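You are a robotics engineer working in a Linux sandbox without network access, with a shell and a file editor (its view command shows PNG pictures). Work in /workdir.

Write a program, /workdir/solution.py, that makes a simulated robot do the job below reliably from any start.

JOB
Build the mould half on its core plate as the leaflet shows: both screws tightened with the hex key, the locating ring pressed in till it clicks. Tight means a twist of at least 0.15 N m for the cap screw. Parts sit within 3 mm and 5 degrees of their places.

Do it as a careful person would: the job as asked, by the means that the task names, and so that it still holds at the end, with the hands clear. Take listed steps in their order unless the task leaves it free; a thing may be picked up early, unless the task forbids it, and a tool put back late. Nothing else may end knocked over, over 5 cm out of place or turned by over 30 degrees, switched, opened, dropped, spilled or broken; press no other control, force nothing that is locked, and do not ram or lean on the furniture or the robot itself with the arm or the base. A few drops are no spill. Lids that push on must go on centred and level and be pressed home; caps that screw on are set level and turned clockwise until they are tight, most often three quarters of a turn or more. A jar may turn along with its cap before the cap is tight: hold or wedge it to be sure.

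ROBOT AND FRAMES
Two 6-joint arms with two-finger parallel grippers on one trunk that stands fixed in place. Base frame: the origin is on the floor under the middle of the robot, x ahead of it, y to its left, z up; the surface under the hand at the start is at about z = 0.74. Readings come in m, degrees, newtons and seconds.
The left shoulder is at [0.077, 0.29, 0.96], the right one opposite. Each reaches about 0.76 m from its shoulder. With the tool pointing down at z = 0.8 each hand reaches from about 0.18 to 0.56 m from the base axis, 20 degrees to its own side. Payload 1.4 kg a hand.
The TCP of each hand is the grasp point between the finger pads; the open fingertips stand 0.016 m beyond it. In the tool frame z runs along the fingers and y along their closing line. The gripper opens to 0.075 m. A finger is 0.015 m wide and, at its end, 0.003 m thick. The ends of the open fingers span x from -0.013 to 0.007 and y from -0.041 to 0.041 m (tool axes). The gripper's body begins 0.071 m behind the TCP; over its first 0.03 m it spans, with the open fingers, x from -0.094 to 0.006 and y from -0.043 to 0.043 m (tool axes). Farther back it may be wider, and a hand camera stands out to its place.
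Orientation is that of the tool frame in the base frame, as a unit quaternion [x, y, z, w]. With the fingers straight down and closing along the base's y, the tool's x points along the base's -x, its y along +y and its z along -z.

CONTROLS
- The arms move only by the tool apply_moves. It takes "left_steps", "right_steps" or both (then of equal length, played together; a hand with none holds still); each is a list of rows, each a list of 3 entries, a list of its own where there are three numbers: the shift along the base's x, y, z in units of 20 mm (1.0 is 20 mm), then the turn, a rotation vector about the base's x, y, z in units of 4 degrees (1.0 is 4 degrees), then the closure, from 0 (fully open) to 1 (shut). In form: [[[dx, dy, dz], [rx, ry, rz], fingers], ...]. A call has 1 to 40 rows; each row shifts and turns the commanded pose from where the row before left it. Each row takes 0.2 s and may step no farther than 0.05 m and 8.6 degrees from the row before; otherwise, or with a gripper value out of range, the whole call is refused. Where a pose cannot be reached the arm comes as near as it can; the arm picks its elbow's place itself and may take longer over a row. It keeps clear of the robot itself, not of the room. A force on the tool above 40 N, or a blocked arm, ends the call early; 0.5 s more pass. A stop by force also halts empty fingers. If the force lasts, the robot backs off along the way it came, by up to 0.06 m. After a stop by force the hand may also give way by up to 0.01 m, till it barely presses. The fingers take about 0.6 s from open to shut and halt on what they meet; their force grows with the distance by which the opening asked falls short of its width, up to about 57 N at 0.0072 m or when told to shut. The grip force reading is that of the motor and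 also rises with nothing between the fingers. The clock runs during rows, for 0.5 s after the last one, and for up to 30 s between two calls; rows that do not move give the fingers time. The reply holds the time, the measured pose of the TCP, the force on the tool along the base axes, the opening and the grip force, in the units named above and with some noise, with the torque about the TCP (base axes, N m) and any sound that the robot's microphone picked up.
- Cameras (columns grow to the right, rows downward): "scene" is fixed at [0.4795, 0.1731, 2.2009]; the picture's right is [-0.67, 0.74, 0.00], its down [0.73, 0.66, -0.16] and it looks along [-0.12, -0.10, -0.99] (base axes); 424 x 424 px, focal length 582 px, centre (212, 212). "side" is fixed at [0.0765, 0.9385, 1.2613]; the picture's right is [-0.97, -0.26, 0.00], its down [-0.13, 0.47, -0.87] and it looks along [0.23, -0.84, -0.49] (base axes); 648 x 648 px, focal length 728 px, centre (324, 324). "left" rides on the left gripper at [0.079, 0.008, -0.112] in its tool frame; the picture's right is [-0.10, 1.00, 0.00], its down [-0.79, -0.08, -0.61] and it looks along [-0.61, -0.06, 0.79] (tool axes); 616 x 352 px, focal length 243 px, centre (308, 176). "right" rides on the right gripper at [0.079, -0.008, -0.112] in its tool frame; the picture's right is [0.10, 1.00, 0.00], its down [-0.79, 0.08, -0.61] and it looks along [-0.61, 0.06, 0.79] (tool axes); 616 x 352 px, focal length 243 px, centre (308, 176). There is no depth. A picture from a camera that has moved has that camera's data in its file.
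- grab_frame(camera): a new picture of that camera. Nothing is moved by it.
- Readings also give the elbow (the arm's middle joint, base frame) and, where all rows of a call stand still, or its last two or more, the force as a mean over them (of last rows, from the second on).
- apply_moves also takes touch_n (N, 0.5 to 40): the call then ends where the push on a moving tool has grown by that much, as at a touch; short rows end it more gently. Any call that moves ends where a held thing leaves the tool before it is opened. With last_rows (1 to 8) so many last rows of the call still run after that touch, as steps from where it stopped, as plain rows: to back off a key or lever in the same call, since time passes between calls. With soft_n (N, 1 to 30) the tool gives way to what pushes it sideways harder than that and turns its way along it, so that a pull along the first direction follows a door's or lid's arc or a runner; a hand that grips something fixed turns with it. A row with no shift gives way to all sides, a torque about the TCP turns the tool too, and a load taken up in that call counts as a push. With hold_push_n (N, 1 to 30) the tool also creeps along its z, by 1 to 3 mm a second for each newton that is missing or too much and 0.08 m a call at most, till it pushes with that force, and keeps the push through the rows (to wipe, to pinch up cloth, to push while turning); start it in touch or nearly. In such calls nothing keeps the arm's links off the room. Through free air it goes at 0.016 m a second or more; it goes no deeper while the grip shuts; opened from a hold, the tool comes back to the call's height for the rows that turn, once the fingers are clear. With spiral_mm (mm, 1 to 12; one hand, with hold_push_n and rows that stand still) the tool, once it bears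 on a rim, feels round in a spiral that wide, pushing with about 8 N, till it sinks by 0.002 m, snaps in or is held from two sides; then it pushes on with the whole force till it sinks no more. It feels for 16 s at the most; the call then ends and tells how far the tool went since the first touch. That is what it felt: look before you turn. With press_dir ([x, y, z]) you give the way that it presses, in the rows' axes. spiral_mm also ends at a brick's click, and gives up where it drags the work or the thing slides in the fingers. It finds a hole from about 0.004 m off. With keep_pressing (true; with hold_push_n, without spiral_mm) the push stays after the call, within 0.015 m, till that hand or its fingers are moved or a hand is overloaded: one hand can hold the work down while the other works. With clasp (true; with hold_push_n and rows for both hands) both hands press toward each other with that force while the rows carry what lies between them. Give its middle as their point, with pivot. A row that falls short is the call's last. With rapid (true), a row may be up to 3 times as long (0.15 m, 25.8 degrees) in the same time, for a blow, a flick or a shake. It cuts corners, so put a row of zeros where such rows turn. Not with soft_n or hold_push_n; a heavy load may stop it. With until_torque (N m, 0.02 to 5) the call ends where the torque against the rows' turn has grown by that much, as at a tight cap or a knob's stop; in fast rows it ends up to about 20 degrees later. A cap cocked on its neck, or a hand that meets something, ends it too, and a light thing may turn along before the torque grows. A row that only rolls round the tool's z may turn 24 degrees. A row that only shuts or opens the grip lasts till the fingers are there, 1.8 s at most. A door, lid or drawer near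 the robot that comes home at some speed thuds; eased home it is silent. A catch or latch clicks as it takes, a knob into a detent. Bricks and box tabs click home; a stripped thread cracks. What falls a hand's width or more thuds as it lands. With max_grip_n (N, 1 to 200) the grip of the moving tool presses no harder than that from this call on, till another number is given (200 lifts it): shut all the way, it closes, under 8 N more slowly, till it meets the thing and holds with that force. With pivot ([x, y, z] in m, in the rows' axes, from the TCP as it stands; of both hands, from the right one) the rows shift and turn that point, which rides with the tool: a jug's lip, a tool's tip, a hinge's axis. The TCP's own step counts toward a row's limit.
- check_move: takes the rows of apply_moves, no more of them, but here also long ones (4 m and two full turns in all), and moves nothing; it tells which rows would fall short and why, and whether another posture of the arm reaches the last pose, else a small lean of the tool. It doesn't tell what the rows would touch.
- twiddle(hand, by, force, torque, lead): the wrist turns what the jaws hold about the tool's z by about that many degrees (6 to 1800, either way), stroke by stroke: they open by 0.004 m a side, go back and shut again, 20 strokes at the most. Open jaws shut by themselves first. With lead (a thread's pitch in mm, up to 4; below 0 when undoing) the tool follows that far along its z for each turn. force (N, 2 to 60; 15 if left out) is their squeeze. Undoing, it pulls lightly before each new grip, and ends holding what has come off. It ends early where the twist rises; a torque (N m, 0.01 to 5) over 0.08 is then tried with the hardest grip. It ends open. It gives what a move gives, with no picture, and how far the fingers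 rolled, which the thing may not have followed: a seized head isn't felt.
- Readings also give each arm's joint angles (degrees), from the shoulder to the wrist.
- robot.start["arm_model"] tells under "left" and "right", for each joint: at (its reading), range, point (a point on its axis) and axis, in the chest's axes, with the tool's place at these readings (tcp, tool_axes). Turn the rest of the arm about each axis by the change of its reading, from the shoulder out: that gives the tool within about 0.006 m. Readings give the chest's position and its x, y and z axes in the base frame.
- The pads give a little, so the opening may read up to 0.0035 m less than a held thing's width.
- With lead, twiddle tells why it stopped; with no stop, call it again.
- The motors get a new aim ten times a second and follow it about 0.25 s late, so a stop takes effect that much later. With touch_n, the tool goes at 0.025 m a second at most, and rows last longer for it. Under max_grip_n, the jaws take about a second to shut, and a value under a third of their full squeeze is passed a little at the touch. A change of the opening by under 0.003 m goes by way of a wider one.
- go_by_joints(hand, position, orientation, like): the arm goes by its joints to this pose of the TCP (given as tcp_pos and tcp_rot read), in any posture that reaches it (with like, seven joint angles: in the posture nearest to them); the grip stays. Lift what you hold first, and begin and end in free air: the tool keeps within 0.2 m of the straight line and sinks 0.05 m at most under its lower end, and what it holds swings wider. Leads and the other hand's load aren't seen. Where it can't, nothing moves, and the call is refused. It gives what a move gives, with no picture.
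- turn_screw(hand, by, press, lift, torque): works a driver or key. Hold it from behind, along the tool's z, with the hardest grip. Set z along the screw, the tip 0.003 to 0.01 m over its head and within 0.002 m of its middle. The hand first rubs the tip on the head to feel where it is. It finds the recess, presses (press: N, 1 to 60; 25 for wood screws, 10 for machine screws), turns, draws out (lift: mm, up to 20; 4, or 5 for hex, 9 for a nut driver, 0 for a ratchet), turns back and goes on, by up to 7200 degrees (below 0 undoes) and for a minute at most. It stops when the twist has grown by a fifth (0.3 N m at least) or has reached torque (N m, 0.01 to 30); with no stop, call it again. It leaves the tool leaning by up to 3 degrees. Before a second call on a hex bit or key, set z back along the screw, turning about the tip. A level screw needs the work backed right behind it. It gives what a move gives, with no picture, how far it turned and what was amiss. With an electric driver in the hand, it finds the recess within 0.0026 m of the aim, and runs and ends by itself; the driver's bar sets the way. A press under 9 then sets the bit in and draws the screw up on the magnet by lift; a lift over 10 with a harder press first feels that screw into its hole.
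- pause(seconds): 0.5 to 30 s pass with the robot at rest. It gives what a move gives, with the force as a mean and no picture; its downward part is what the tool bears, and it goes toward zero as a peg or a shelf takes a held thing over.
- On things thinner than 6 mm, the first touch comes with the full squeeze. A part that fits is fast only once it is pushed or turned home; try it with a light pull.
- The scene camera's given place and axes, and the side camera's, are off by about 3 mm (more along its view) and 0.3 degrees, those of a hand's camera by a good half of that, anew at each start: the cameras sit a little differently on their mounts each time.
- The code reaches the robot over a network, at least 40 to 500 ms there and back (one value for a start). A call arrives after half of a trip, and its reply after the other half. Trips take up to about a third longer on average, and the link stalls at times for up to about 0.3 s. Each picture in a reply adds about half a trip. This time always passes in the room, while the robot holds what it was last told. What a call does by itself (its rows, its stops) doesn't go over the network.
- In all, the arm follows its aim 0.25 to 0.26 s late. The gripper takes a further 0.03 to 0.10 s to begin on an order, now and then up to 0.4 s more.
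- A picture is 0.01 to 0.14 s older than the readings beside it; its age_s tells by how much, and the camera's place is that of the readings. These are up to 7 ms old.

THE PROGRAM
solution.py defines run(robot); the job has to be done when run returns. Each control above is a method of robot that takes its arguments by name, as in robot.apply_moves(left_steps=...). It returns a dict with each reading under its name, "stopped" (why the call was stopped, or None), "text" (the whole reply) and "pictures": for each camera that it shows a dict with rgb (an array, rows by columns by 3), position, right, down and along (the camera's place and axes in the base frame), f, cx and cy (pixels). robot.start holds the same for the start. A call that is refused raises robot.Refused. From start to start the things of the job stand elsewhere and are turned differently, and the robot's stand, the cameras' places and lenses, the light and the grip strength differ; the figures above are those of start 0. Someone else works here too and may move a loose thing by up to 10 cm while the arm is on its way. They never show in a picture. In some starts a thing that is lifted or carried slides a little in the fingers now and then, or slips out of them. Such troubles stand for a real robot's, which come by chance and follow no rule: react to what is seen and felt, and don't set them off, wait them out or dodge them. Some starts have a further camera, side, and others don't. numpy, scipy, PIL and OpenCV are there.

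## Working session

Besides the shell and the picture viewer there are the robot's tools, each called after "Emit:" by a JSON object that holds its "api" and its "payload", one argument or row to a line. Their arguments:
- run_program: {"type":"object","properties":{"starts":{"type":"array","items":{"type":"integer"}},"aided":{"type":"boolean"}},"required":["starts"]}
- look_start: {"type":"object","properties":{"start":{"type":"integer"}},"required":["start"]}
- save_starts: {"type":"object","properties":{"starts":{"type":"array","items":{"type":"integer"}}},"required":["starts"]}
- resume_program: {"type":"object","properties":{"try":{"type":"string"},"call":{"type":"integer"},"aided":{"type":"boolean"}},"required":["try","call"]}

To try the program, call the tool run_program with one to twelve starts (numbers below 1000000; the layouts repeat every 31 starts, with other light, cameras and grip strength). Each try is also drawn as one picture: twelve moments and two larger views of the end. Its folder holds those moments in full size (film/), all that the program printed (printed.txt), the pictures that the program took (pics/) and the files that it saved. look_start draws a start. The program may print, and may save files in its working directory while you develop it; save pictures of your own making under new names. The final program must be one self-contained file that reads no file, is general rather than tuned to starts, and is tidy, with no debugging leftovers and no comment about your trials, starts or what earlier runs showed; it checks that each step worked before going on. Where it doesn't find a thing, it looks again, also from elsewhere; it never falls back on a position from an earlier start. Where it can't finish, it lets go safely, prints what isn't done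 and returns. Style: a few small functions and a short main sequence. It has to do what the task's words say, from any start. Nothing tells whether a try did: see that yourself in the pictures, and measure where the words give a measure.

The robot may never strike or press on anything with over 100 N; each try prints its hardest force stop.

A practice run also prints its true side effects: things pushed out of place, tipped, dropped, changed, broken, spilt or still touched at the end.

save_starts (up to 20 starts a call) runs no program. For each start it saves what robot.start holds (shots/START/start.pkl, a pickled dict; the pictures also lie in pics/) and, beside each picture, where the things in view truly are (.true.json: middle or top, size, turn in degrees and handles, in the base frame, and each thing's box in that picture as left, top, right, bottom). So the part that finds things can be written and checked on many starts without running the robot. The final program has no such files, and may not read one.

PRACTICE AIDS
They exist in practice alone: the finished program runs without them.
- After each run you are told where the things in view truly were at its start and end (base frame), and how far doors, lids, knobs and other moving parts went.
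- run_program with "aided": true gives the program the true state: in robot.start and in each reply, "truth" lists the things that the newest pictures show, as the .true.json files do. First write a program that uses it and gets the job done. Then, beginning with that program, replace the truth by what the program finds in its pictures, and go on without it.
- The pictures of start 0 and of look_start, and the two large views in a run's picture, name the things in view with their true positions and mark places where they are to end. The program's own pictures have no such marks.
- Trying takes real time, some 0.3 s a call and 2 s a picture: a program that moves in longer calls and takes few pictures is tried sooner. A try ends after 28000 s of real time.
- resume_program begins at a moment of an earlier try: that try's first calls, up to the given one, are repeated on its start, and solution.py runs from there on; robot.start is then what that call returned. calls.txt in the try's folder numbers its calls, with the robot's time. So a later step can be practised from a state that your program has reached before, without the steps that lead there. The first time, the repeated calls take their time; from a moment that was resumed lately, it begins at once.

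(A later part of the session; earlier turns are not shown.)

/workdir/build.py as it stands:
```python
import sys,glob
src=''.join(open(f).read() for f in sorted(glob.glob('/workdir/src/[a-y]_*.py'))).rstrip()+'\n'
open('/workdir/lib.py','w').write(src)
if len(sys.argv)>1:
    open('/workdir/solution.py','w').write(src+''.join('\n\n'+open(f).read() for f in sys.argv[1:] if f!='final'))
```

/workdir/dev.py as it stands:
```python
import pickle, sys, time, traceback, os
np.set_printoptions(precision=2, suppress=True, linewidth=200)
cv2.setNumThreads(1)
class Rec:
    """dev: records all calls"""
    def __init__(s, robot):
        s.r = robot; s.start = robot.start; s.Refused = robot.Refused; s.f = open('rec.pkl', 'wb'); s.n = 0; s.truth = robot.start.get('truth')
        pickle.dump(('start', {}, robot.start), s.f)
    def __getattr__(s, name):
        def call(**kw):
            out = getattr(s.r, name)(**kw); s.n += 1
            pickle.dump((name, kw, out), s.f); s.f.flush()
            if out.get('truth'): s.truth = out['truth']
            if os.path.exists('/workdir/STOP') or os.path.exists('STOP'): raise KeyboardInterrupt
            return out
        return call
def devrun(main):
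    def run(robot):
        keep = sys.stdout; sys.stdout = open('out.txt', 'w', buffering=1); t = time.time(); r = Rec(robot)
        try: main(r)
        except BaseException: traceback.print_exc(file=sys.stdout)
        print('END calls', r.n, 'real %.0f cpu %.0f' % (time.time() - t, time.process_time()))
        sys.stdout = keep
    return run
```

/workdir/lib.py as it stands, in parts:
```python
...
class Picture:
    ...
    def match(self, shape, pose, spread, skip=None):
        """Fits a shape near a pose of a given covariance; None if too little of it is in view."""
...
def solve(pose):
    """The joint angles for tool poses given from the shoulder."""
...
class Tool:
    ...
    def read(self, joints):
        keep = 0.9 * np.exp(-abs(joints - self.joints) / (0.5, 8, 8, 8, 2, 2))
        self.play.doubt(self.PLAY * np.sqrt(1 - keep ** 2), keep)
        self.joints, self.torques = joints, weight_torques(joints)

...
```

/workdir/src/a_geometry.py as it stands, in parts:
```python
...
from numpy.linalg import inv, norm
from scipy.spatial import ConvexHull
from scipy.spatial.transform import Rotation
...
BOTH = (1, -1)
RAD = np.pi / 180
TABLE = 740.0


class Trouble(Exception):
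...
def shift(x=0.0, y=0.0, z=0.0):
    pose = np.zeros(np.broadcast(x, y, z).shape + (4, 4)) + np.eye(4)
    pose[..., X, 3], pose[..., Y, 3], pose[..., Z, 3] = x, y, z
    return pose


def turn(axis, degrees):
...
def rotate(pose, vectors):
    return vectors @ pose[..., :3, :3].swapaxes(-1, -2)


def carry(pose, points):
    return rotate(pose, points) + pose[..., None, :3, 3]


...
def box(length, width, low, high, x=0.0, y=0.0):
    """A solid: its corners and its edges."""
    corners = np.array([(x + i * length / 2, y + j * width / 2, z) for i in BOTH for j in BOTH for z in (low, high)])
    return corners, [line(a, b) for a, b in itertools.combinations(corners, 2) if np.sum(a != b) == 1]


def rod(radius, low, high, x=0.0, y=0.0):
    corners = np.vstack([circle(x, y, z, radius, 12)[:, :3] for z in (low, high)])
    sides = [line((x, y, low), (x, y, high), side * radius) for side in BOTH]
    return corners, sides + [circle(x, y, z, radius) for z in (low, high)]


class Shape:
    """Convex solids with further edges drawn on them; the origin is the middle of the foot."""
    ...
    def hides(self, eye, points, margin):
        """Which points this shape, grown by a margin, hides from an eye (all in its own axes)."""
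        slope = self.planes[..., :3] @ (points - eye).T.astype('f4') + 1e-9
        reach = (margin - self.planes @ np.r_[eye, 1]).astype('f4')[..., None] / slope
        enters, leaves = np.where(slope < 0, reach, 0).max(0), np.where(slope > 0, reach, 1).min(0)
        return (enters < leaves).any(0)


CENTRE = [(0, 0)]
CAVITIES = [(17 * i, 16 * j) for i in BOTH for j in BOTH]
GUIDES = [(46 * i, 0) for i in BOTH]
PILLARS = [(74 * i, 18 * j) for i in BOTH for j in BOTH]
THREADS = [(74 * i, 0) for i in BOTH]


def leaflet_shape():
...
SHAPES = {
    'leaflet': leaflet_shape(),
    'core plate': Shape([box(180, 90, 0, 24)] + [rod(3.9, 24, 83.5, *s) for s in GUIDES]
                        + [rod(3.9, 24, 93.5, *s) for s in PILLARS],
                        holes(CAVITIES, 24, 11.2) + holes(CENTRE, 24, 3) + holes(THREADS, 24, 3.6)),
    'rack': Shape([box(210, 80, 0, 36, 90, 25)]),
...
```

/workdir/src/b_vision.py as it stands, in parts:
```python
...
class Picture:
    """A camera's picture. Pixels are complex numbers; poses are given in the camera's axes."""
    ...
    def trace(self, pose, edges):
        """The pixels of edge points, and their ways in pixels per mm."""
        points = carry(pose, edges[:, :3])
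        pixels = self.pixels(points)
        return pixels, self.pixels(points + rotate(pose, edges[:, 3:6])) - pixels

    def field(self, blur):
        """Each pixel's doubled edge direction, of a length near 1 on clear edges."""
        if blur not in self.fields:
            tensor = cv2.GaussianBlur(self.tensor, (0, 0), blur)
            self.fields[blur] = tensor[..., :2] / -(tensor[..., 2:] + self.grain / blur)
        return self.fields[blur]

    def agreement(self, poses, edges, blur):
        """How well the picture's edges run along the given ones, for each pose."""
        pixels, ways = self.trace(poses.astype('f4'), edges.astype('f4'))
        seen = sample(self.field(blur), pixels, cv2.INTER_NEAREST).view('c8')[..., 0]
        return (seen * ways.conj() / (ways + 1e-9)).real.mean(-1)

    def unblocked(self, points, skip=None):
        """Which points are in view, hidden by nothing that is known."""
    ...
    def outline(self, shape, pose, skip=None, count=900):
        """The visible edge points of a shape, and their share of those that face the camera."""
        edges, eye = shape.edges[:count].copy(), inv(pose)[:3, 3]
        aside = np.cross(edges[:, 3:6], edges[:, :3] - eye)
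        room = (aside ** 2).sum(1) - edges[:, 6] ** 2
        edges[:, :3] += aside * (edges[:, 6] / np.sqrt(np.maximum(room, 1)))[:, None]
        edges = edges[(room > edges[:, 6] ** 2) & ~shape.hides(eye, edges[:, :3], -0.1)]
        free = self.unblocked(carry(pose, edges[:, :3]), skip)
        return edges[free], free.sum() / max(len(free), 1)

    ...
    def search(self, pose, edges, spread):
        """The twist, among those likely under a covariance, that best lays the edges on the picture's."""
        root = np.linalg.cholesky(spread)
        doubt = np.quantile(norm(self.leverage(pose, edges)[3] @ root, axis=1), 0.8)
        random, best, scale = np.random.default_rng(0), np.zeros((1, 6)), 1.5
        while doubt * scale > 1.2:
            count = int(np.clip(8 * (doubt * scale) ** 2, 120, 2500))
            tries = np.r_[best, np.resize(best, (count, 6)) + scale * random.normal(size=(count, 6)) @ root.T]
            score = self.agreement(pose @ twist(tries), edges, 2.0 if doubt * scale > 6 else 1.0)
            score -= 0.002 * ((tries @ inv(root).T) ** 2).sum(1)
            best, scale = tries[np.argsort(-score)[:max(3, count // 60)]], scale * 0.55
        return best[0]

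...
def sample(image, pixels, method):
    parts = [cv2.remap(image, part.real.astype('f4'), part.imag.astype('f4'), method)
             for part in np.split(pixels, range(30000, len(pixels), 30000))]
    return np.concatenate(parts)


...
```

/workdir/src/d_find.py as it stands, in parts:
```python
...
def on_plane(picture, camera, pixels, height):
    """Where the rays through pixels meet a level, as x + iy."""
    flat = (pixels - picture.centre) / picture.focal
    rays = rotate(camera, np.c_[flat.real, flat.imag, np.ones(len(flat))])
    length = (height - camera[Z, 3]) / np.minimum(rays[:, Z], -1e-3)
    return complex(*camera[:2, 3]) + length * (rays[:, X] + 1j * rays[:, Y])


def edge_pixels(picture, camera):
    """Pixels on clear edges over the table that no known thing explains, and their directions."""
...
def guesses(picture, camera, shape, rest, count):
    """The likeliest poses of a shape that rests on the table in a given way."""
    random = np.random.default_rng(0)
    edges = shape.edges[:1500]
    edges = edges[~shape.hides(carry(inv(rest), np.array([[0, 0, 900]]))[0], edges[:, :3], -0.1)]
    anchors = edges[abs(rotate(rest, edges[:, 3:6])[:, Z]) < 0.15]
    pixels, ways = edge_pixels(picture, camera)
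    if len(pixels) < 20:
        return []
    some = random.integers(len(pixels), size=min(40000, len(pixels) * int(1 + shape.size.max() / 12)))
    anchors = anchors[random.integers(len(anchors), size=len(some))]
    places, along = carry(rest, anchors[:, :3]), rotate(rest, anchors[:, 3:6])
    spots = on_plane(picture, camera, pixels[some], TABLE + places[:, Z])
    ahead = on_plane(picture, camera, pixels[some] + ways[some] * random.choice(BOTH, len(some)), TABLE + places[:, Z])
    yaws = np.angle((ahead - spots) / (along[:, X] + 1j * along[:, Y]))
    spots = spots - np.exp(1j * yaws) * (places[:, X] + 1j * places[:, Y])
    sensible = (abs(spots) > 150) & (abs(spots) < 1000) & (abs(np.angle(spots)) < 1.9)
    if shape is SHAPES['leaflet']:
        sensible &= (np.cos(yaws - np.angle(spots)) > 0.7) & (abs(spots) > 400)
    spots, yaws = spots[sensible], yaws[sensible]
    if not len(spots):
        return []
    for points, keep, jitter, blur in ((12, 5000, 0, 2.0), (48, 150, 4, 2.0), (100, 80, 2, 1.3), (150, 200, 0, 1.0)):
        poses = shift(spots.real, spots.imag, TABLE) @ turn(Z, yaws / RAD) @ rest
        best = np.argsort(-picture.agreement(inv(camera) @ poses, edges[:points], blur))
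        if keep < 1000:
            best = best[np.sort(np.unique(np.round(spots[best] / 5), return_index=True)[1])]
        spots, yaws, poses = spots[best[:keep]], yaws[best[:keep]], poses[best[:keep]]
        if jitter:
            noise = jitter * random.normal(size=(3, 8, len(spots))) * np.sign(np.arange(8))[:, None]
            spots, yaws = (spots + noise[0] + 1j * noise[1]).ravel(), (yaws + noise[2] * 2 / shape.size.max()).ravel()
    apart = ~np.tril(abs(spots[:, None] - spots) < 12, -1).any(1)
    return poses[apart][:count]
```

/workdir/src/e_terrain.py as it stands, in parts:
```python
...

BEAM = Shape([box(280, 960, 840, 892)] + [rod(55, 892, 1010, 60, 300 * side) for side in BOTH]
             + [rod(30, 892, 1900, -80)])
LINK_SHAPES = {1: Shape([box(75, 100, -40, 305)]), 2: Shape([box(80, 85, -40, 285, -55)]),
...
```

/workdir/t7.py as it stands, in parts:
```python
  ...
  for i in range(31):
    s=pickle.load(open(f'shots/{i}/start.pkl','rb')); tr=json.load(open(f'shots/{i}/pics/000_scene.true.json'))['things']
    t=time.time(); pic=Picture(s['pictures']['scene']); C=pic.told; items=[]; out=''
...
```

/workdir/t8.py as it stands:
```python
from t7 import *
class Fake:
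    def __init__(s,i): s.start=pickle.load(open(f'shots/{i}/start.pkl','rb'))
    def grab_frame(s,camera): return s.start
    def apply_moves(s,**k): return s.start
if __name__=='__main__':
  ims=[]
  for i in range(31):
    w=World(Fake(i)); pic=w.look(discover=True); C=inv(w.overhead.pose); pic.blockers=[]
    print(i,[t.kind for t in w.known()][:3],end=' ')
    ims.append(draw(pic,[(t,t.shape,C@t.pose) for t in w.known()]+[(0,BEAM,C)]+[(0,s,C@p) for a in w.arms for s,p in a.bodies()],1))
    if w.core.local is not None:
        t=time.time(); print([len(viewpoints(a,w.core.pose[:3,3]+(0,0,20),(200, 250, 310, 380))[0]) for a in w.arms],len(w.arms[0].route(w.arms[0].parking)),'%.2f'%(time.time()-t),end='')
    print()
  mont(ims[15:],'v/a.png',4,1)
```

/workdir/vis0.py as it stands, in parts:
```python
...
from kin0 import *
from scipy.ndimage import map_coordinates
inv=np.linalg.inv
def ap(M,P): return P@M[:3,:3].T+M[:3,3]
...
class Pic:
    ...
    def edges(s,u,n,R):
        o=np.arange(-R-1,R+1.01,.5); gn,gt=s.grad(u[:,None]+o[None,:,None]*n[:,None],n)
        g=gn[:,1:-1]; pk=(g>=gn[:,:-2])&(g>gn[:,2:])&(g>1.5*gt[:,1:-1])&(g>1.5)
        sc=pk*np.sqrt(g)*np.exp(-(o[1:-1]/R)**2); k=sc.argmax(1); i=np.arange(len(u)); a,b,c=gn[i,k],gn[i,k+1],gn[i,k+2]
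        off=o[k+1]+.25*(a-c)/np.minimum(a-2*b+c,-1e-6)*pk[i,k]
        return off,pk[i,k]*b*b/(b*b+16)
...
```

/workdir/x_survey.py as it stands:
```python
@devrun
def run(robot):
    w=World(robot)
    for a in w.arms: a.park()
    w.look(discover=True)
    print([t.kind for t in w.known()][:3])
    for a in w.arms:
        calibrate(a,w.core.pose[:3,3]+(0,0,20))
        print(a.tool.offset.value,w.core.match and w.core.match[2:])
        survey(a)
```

View /workdir/v/a.png

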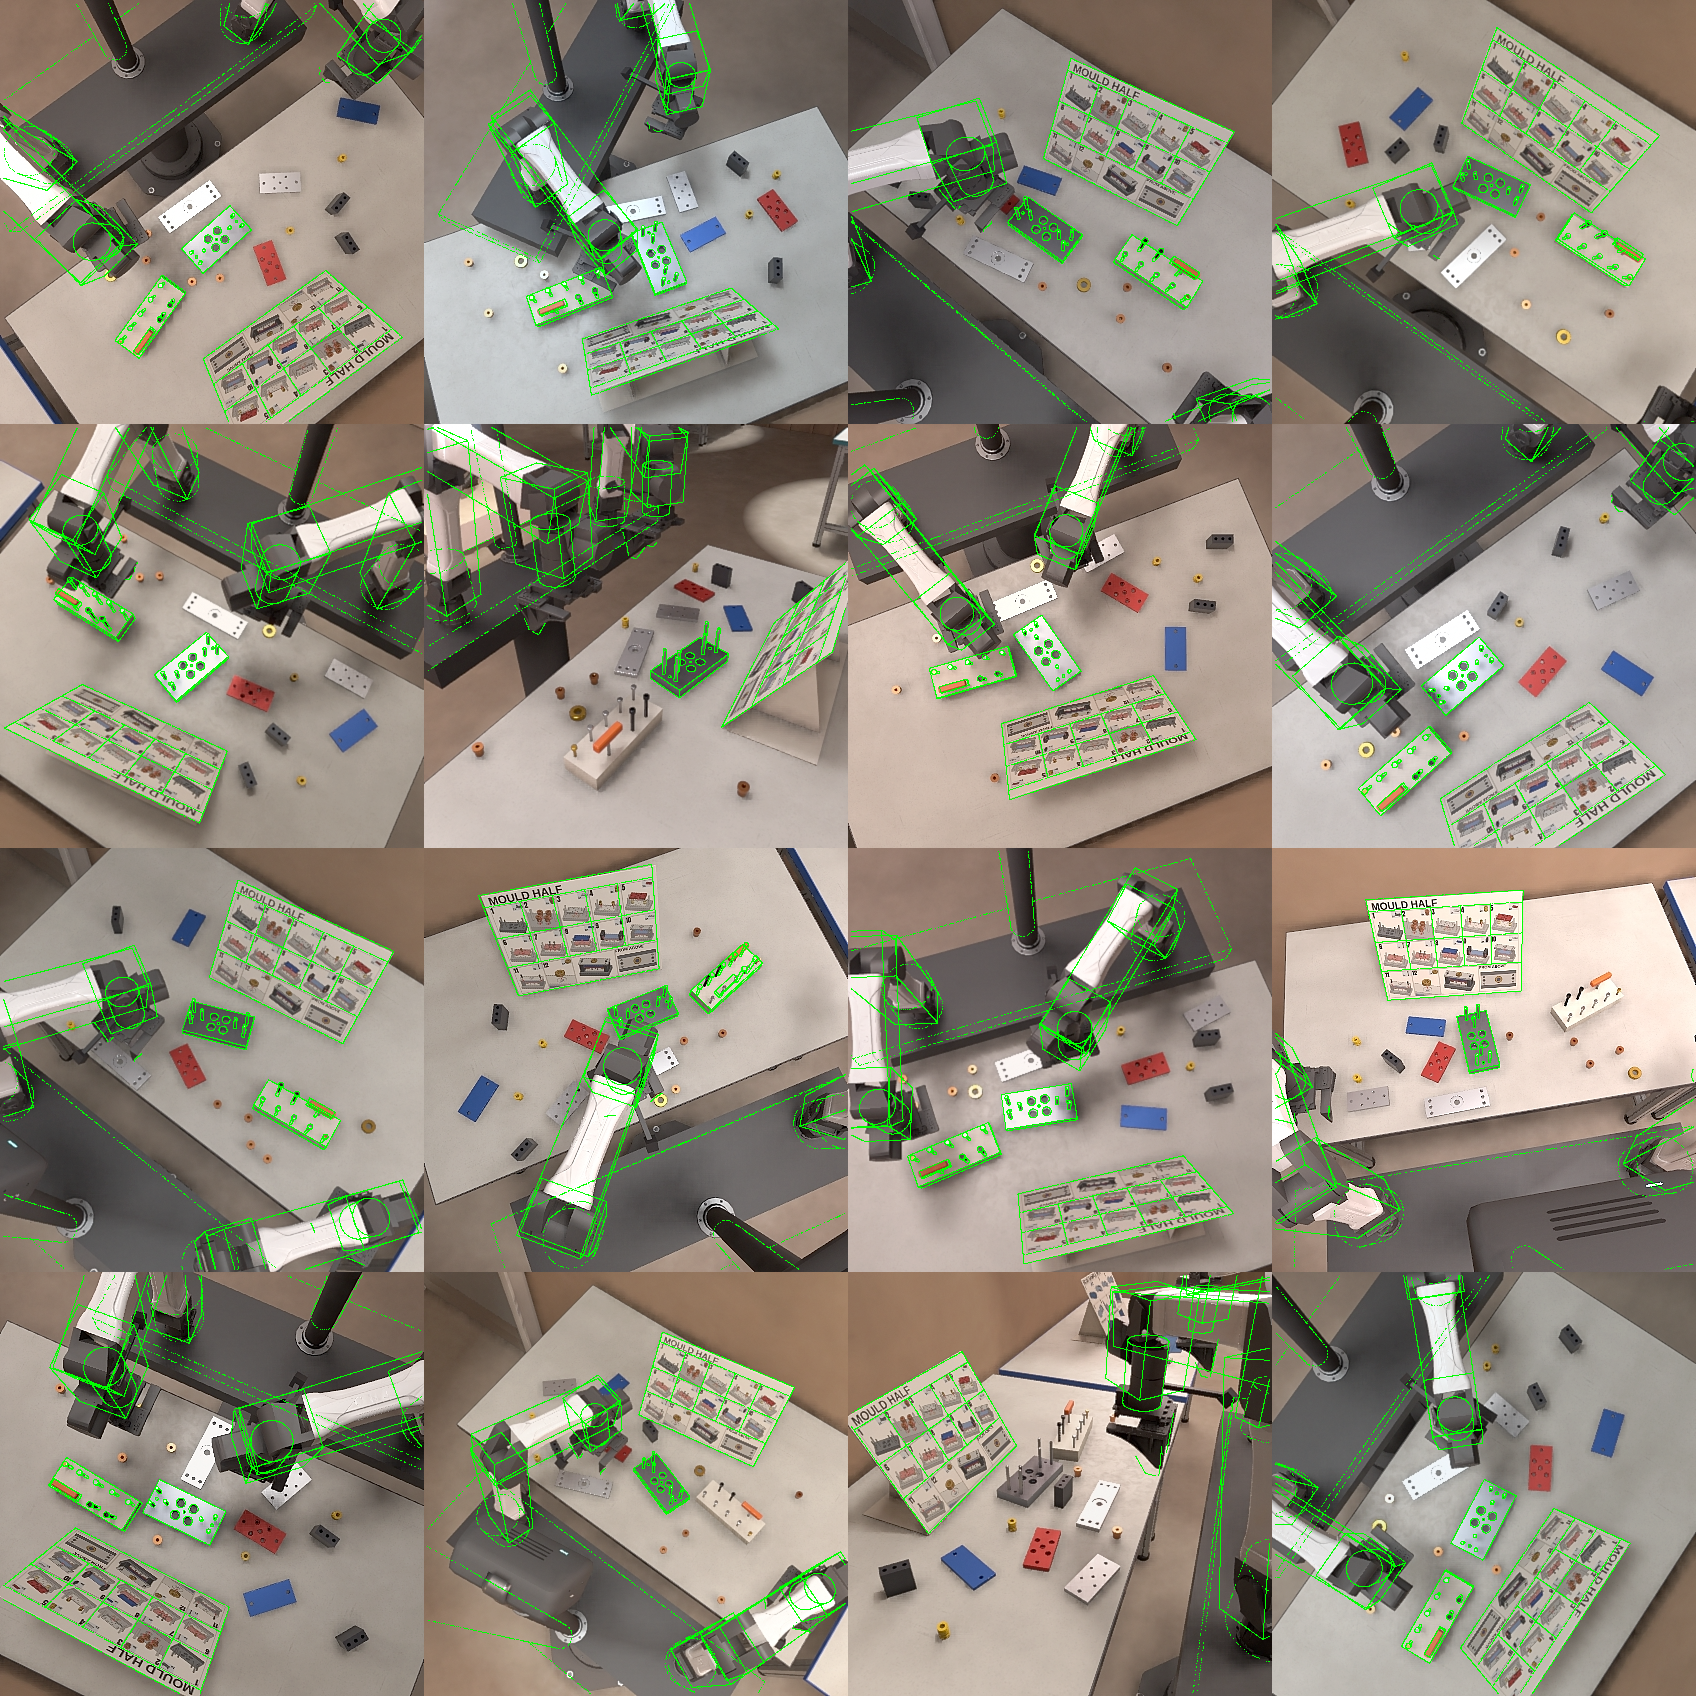

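```bash
cd /workdir && python - <<'E'
s=open('src/d_find.py').read()
s=s.replace('''    anchors = edges[abs(rotate(rest, edges[:, 3:6])[:, Z]) < 0.15]
''','''    anchors = edges[abs(rotate(rest, edges[:, 3:6])[:, Z]) < 0.15]
    straight = abs(anchors[:, 3:6]).max(1) == 1
    anchors = anchors[straight] if straight.mean() > 0.15 else anchors
''')
s=s.replace("min(40000, len(pixels) * int(1 + shape.size.max() / 12))","min(90000, len(pixels) * int(1 + shape.size.max() / 10))")
s=s.replace("((12, 5000, 0, 2.0), (48, 150, 4, 2.0), (100, 80, 2, 1.3), (150, 200, 0, 1.0))","((14, len(spots) // 5 + 9, 0, 2.0), (50, 400, 0, 2.0), (150, 100, 4, 2.0),\n                                       (150, 50, 2, 1.3), (200, 100, 0, 1.0))")
s=s.replace('''        if keep < 1000:
            best = best[np.sort(np.unique(np.round(spots[best] / 5), return_index=True)[1])]''','''        best = best[np.sort(np.unique(np.round(spots[best] * (0.2 if points > 50 else 2)), return_index=True)[1])]''')
open('src/d_find.py','w').write(s)
s=open('src/b_vision.py').read()
s=s.replace('''        pixels, ways = self.trace(poses.astype('f4'), edges.astype('f4'))
        seen = sample(self.field(blur), pixels, cv2.INTER_NEAREST).view('c8')[..., 0]
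        return (seen * ways.conj() / (ways + 1e-9)).real.mean(-1)''','''        scores = []
        for some in np.array_split(poses.astype('f4'), 1 + len(poses) * len(edges) // 30000):
            pixels, ways = self.trace(some, edges.astype('f4'))
            seen = sample(self.field(blur), pixels, cv2.INTER_NEAREST).view('c8')[..., 0]
            scores.append((seen * ways.conj() / (ways + 1e-9)).real.mean(-1))
        return np.concatenate(scores)''')
s=s.replace('''    parts = [cv2.remap(image, part.real.astype('f4'), part.imag.astype('f4'), method)
             for part in np.split(pixels, range(30000, len(pixels), 30000))]
    return np.concatenate(parts)''','''    return cv2.remap(image, pixels.real.astype('f4'), pixels.imag.astype('f4'), method)''')
open('src/b_vision.py','w').write(s)
E
python build.py; time python t8.py | grep -v "'leaflet', 'core plate', 'rack'"; cat > t9.py <<'E'
from t8 import *
P=[Picture(Fake(i).start['pictures']['scene']) for i in range(31)]
def sc(x): E=Shape([box(x[0],x[1],x[2],x[3],x[4])]).edges[:1500]; return sum(p.agreement(inv(p.told)[None],E,2.)[0] for p in P)
x=np.array([270,910,830,880,0.])
for it in range(3):
  for d in list(np.eye(5))+[np.array([0,0,1,1,0]),np.array([2,0,0,0,1]),np.array([2,0,0,0,-1])]: x=max([x+k*d for k in (-20,-10,-4,0,4,10,20)],key=sc)
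  print(x)
E
python t9.py
```

```text
3 ['leaflet', 'rack', 'sprue puller'] 
8 ['leaflet', 'rack', 'sprue puller'] 
10 ['leaflet', 'core plate'] [24, 34] 12 0.02
20 ['leaflet', 'core plate'] [25, 36] 17 0.02
26 ['leaflet', 'core plate'] [43, 41] 12 0.02
28 ['leaflet', 'core plate'] [64, 41] 13 0.02
29 ['leaflet'] 
[262. 890. 790. 840.  26.]
[258. 900. 810. 830.  34.]
real	0m39.731s
user	1m0.774s
sys	0m0.276s
Traceback (most recent call last):
  File "/workdir/t9.py", line 6, in <module>
    for d in list(np.eye(5))+[np.array([0,0,1,1,0]),np.array([2,0,0,0,1]),np.array([2,0,0,0,-1])]: x=max([x+k*d for k in (-20,-10,-4,0,4,10,20)],key=sc)
                                                                                                     ~~~^^^^^^^^^^^^^^^^^^^^^^^^^^^^^^^^^^^^^^^^^^^^^^^^
  File "/workdir/t9.py", line 3, in sc
    def sc(x): E=Shape([box(x[0],x[1],x[2],x[3],x[4])]).edges[:1500]; return sum(p.agreement(inv(p.told)[None],E,2.)[0] for p in P)
                 ~~~~~^^^^^^^^^^^^^^^^^^^^^^^^^^^^^^^^^
  File "/workdir/lib.py", line 115, in __init__
    planes = [np.unique(ConvexHull(c).equations.round(4), axis=0) for c in self.solids]
                        ~~~~~~~~~~^^^
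  File "scipy/spatial/_qhull.pyx", line 2492, in scipy.spatial._qhull.ConvexHull.__init__
  File "scipy/spatial/_qhull.pyx", line 356, in scipy.spatial._qhull._Qhull.__init__
scipy.spatial._qhull.QhullError: QH6154 Qhull precision error: Initial simplex is flat (facet 1 is coplanar with the interior point)

While executing:  | qhull i Qt
Options selected for Qhull 2020.2.r 2020/08/31:
  run-id 831033384  incidence  Qtriangulate  _pre-merge  _zero-centrum
  _max-width 8.8e+02  Error-roundoff 1.1e-12  _one-merge 8e-12
  _near-inside 4e-11  Visible-distance 2.3e-12  U-max-coplanar 2.3e-12
  Width-outside 4.6e-12  _wide-facet 1.4e-11  _maxoutside 9.2e-12

precision problems (corrected unless 'Q0' or an error)
      2 degenerate hyperplanes recomputed with gaussian elimination
      2 nearly singular or axis-parallel hyperplanes
      2 zero divisors during back substitute
      3 zero divisors during gaussian elimination

The input to qhull appears to be less than 3 dimensional, or a
computation has overflowed.

Qhull could not construct a clearly convex simplex from points:
- p1(v4): 1.6e+02 4.4e+02 8.3e+02
- p2(v3): 1.6e+02 -4.4e+02 8.3e+02
- p0(v2): 1.6e+02 4.4e+02 8.3e+02
- p4(v1):   -97 4.4e+02 8.3e+02

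The center point is coplanar with a facet, or a vertex is coplanar
with a neighboring facet.  The maximum round off error for
computing distances is 1.1e-12.  The center point, facets and distances
to the center point are as follows:

center point     99.5      220      830

facet p2 p0 p4 distance=    0
facet p1 p0 p4 distance= -2.2e+02
facet p1 p2 p4 distance=    0
facet p1 p2 p0 distance=  -66

These points either have a maximum or minimum x-coordinate, or
they maximize the determinant for k coordinates.  Trial points
are first selected from points that maximize a coordinate.

The min and max coordinates for each dimension are:
  0:       -97       165  difference=  262
  1:      -440       440  difference=  880
  2:       830       830  difference=    0

If the input should be full dimensional, you have several options that
may determine an initial simplex:
  - use 'QJ'  to joggle the input and make it full dimensional
  - use 'QbB' to scale the points to the unit cube
  - use 'QR0' to randomly rotate the input for different maximum points
  - use 'Qs'  to search all points for the initial simplex
  - use 'En'  to specify a maximum roundoff error less than 1.1e-12.
  - trace execution with 'T3' to see the determinant for each point.

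If the input is lower dimensional:
  - use 'QJ' to joggle the input and make it full dimensional
  - use 'Qbk:0Bk:0' to delete coordinate k from the input.  You should
    pick the coordinate with the least range.  The hull will have the
    correct topology.
  - determine the flat containing the points, rotate the points
    into a coordinate plane, and delete the other coordinates.
  - add one or more points to make the input full dimensional.
```

```bash
cd /workdir && cat > t9.py <<'E'
from t8 import *
def tri(obs):
    A=np.zeros((3,3)); b=np.zeros(3)
    for p,u,v in obs:
        C=p.told; f=(complex(u,v)-p.centre)/p.focal; d=C[:3,:3]@[f.real,f.imag,1]; d/=norm(d); Pm=np.eye(3)-np.outer(d,d); A+=Pm; b+=Pm@C[:3,3]
    return np.linalg.solve(A,b)
s=Fake(0).start['pictures']; a,b=Picture(s['scene']),Picture(s['side'])
c=tri([(a,385,276.5),(b,380,442)]); print(c, on_plane(a,a.told,np.array([(345+0j)/1.7,(720+300j)/1.7]),c[2]))
for i in (8,29):
    p=Picture(Fake(i).start['pictures']['scene']); t=json.load(open(f'shots/{i}/pics/000_scene.true.json'))['things'][0]
    M=shift(t['centre'][0]*1e3,t['centre'][1]*1e3,740)@turn(Z,t['yaw']); sh=SHAPES['core plate']; C=p.told
    print(t['name'],M[:3,3],p.focal,C[:3,3],p.agreement((inv(C)@M)[None],sh.edges[:300],2.),p.match(sh,inv(C)@M,np.diag([4, 4, 1, 0.4, 0.4, 2]) ** 2)[2:],len(edge_pixels(p,C)[0]))
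    G=guesses(p,C,sh,np.eye(4),4); print(G[:,:2,3],p.agreement(inv(C)@G,sh.edges[:300],2.))
E
python t9.py
```

```text
[164.83 428.02 854.02] [-60.39-340.95j -76.49+347.1j ]
core plate [449. -46. 740.] 456.4 [ 803.8 -670.3 1454.7] [0.27] (np.float64(0.729920092486565), np.float64(1.0), np.float64(2.0619356641918585)) 11688
[[446.08 -50.37]
 [534.03 665.95]
 [539.19 631.61]
 [527.8  624.38]] [0.41 0.09 0.04 0.02]
core plate [592. -78. 740.] 437.8 [ 199.6  756.8 1418.2] [0.3] (np.float64(0.8670900373589719), np.float64(1.0), np.float64(9.533517258748406)) 11633
[[ 620.86 -691.96]
 [ 703.1  -699.07]
 [ 641.34 -701.52]
 [ 683.16 -710.58]] [0.08 0.1  0.07 0.1 ]
```

```bash
cd /workdir && cat > src/d_find.py <<'E'
# ---------------------------------------------------------------- finding things

def flat(points):
    return points[..., X] + 1j * points[..., Y]


def on_plane(picture, camera, pixels, height):
    """Where the rays through pixels meet a level, as x + iy."""
    slant = (pixels - picture.centre) / picture.focal
    rays = rotate(camera, np.c_[slant.real, slant.imag, np.ones(len(slant))])
    return flat(camera[:3, 3]) + flat(rays) * (height - camera[Z, 3]) / np.minimum(rays[:, Z], -1e-3)


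def in_work_area(spots, reach):
    return (np.minimum(abs(spots - 60 - 300j), abs(spots - 60 + 300j)) < reach) & (spots.real > -150)


def edge_pixels(picture, camera, blur, reach):
    """Pixels on clear edges over the table that no known thing explains, and their directions."""
    field, power = picture.field(blur).view('c8')[..., 0], picture.tensor[..., 2]
    rows, columns = np.nonzero(abs(field) > 0.45)
    pixels, ways = columns + 1j * rows, np.exp(0.5j * np.angle(field[rows, columns]))
    beside = [map_coordinates(power, (p.imag, p.real), order=1) for p in (pixels + 1j * ways, pixels - 1j * ways)]
    spots = on_plane(picture, camera, pixels, TABLE + 5)
    keep = (power[rows, columns] > np.maximum(np.maximum(*beside), picture.grain / 2)) & in_work_area(spots, reach)
    keep[keep] = picture.unblocked(carry(inv(camera), shift(spots.real, spots.imag, TABLE + 5)[keep, :3, 3]))
    return pixels[keep], ways[keep]


def lay_on_edges(picture, camera, anchors, size):
    """Places and yaws that lay some level edge of a thing on some edge in the picture."""
    pixels, ways = edge_pixels(picture, camera, 2.0 if size > 100 else 1.0, 730 + size)
    some = RANDOM.permutation(np.repeat(np.arange(len(pixels)), int(2 + size / 6)))[:120000]
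    anchors, pixels = RANDOM.choice(anchors, len(some)), pixels[some]
    spots, ahead = (on_plane(picture, camera, p, TABLE + anchors[:, Z])
                    for p in (pixels, pixels + ways[some] * RANDOM.choice(BOTH, len(some))))
    yaws = np.angle((ahead - spots) / flat(anchors[:, 3:]))
    return spots - np.exp(1j * yaws) * flat(anchors), yaws


def guesses(picture, camera, shape, rest, count):
    """The likeliest poses of a shape that rests on the table in a given way."""
    edges = shape.facing(carry(inv(rest), np.array([[0, 40, 2000]]))[0], 1500)
    level = edges[abs(rotate(rest, edges[:, 3:6])[:, Z]) < 0.15]
    straight = abs(level[:, 3:6]).max(1) == 1
    level = level[straight] if straight.mean() > 0.15 else level
    spots, yaws = lay_on_edges(picture, camera, np.c_[carry(rest, level[:, :3]), rotate(rest, level[:, 3:6])],
                               shape.size.max())
    sensible = in_work_area(spots, 800)
    if shape is SHAPES['leaflet']:
        sensible &= (np.cos(yaws - np.angle(spots)) > 0.7) & (abs(spots) > 400)
    spots, yaws = spots[sensible], yaws[sensible]
    if not len(spots):
        return []
    rounds = ((level[:14], 2.0, len(spots) // 6 + 9, 0), (edges[:50], 2.0, 500, 0), (edges[:150], 2.0, 100, 4),
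              (edges[:150], 1.3, 50, 2), (edges[:200], 1.0, 100, 0))
    for points, blur, keep, jitter in rounds:
        poses = shift(spots.real, spots.imag, TABLE) @ turn(Z, yaws / RAD) @ rest
        best = np.argsort(-picture.agreement(inv(camera) @ poses, points, blur))
        if keep <= 100:
            best = best[np.sort(np.unique(np.round(spots[best] / 5), return_index=True)[1])]
        spots, yaws, poses = spots[best[:keep]], yaws[best[:keep]], poses[best[:keep]]
        if jitter:
            noise = jitter * RANDOM.normal(size=(3, 8, len(spots))) * np.sign(np.arange(8))[:, None]
            spots, yaws = (spots + noise[0] + 1j * noise[1]).ravel(), (yaws + noise[2] * 2 / shape.size.max()).ravel()
    return poses[~np.tril(abs(spots[:, None] - spots) < 12, -1).any(1)][:count]


E
python - <<'E'
def sub(f,a,b):
    s=open('src/'+f).read(); assert a in s,(f,a); open('src/'+f,'w').write(s.replace(a,b))
sub('a_geometry.py','TABLE = 740.0\n','TABLE = 740.0\nRANDOM = np.random.default_rng(0)\n')
sub('a_geometry.py','from scipy.spatial import','from scipy.ndimage import map_coordinates\nfrom scipy.spatial import')
sub('a_geometry.py','''        return (enters < leaves).any(0)
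''','''        return (enters < leaves).any(0)

    def facing(self, eye, count):
        """Of so many edge points, those that the shape turns to an eye."""
        edges = self.edges[:count].copy()
        aside = np.cross(edges[:, 3:6], edges[:, :3] - eye)
        room = (aside ** 2).sum(1) - edges[:, 6] ** 2
        edges[:, :3] += aside * (edges[:, 6] / np.sqrt(np.maximum(room, 1)))[:, None]
        return edges[(room > edges[:, 6] ** 2) & ~self.hides(eye, edges[:, :3], -0.1)]
''')
s=open('src/b_vision.py').read()
a=s.index("        edges, eye = shape.edges[:count].copy()"); b=s.index("        free = self.unblocked(carry(pose, edges[:, :3]), skip)")
s=s[:a]+"        edges = shape.facing(inv(pose)[:3, 3], count)\n"+s[b:]
s=s.replace("random, best, scale = np.random.default_rng(0), np.zeros","best, scale = np.zeros").replace("scale * random.normal","scale * RANDOM.normal")
open('src/b_vision.py','w').write(s)
sub('e_terrain.py','''BEAM = Shape([box(280, 960, 840, 892)] + [rod(55, 892, 1010, 60, 300 * side) for side in BOTH]
             + [rod(30, 892, 1900, -80)])''','''BEAM = Shape([box(245, 864, 800, 856, 44)] + [rod(55, 856, 1000, 60, 300 * side) for side in BOTH])''')
E
cat > ed.py <<'E'
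import glob
def sub(a,b):
    fs=[f for f in glob.glob('/workdir/src/*.py') if a in open(f).read()]
    assert len(fs)==1 and open(fs[0]).read().count(a)==1,(fs,a)
    s=open(fs[0]).read(); open(fs[0],'w').write(s.replace(a,b))
def between(a,b,new):
    fs=[f for f in glob.glob('/workdir/src/*.py') if a in open(f).read()]
    assert len(fs)==1,(fs,a)
    s=open(fs[0]).read(); i=s.index(a); j=s.index(b,i+1) if b else len(s); open(fs[0],'w').write(s[:i]+new+s[j:])
E
export OMP_NUM_THREADS=1 OPENBLAS_NUM_THREADS=1; python build.py; time python t8.py | grep -v "'leaflet', 'core plate', 'rack'"
```

```text
3 ['leaflet'] 
6 ['leaflet', 'core plate'] [56, 14] 12 0.02
10 ['leaflet', 'core plate'] [24, 34] 12 0.02
24 ['leaflet', 'core plate'] [30, 43] 16 0.02
26 ['leaflet', 'core plate'] [44, 43] 12 0.02
28 ['leaflet', 'core plate'] [66, 43] 13 0.02
29 ['leaflet', 'core plate'] [16, 30] 17 0.01
real	0m48.161s
user	0m46.943s
sys	0m0.946s
```

```bash
cd /workdir && python build.py dev.py x_survey.py
```

```text
(no output)
```

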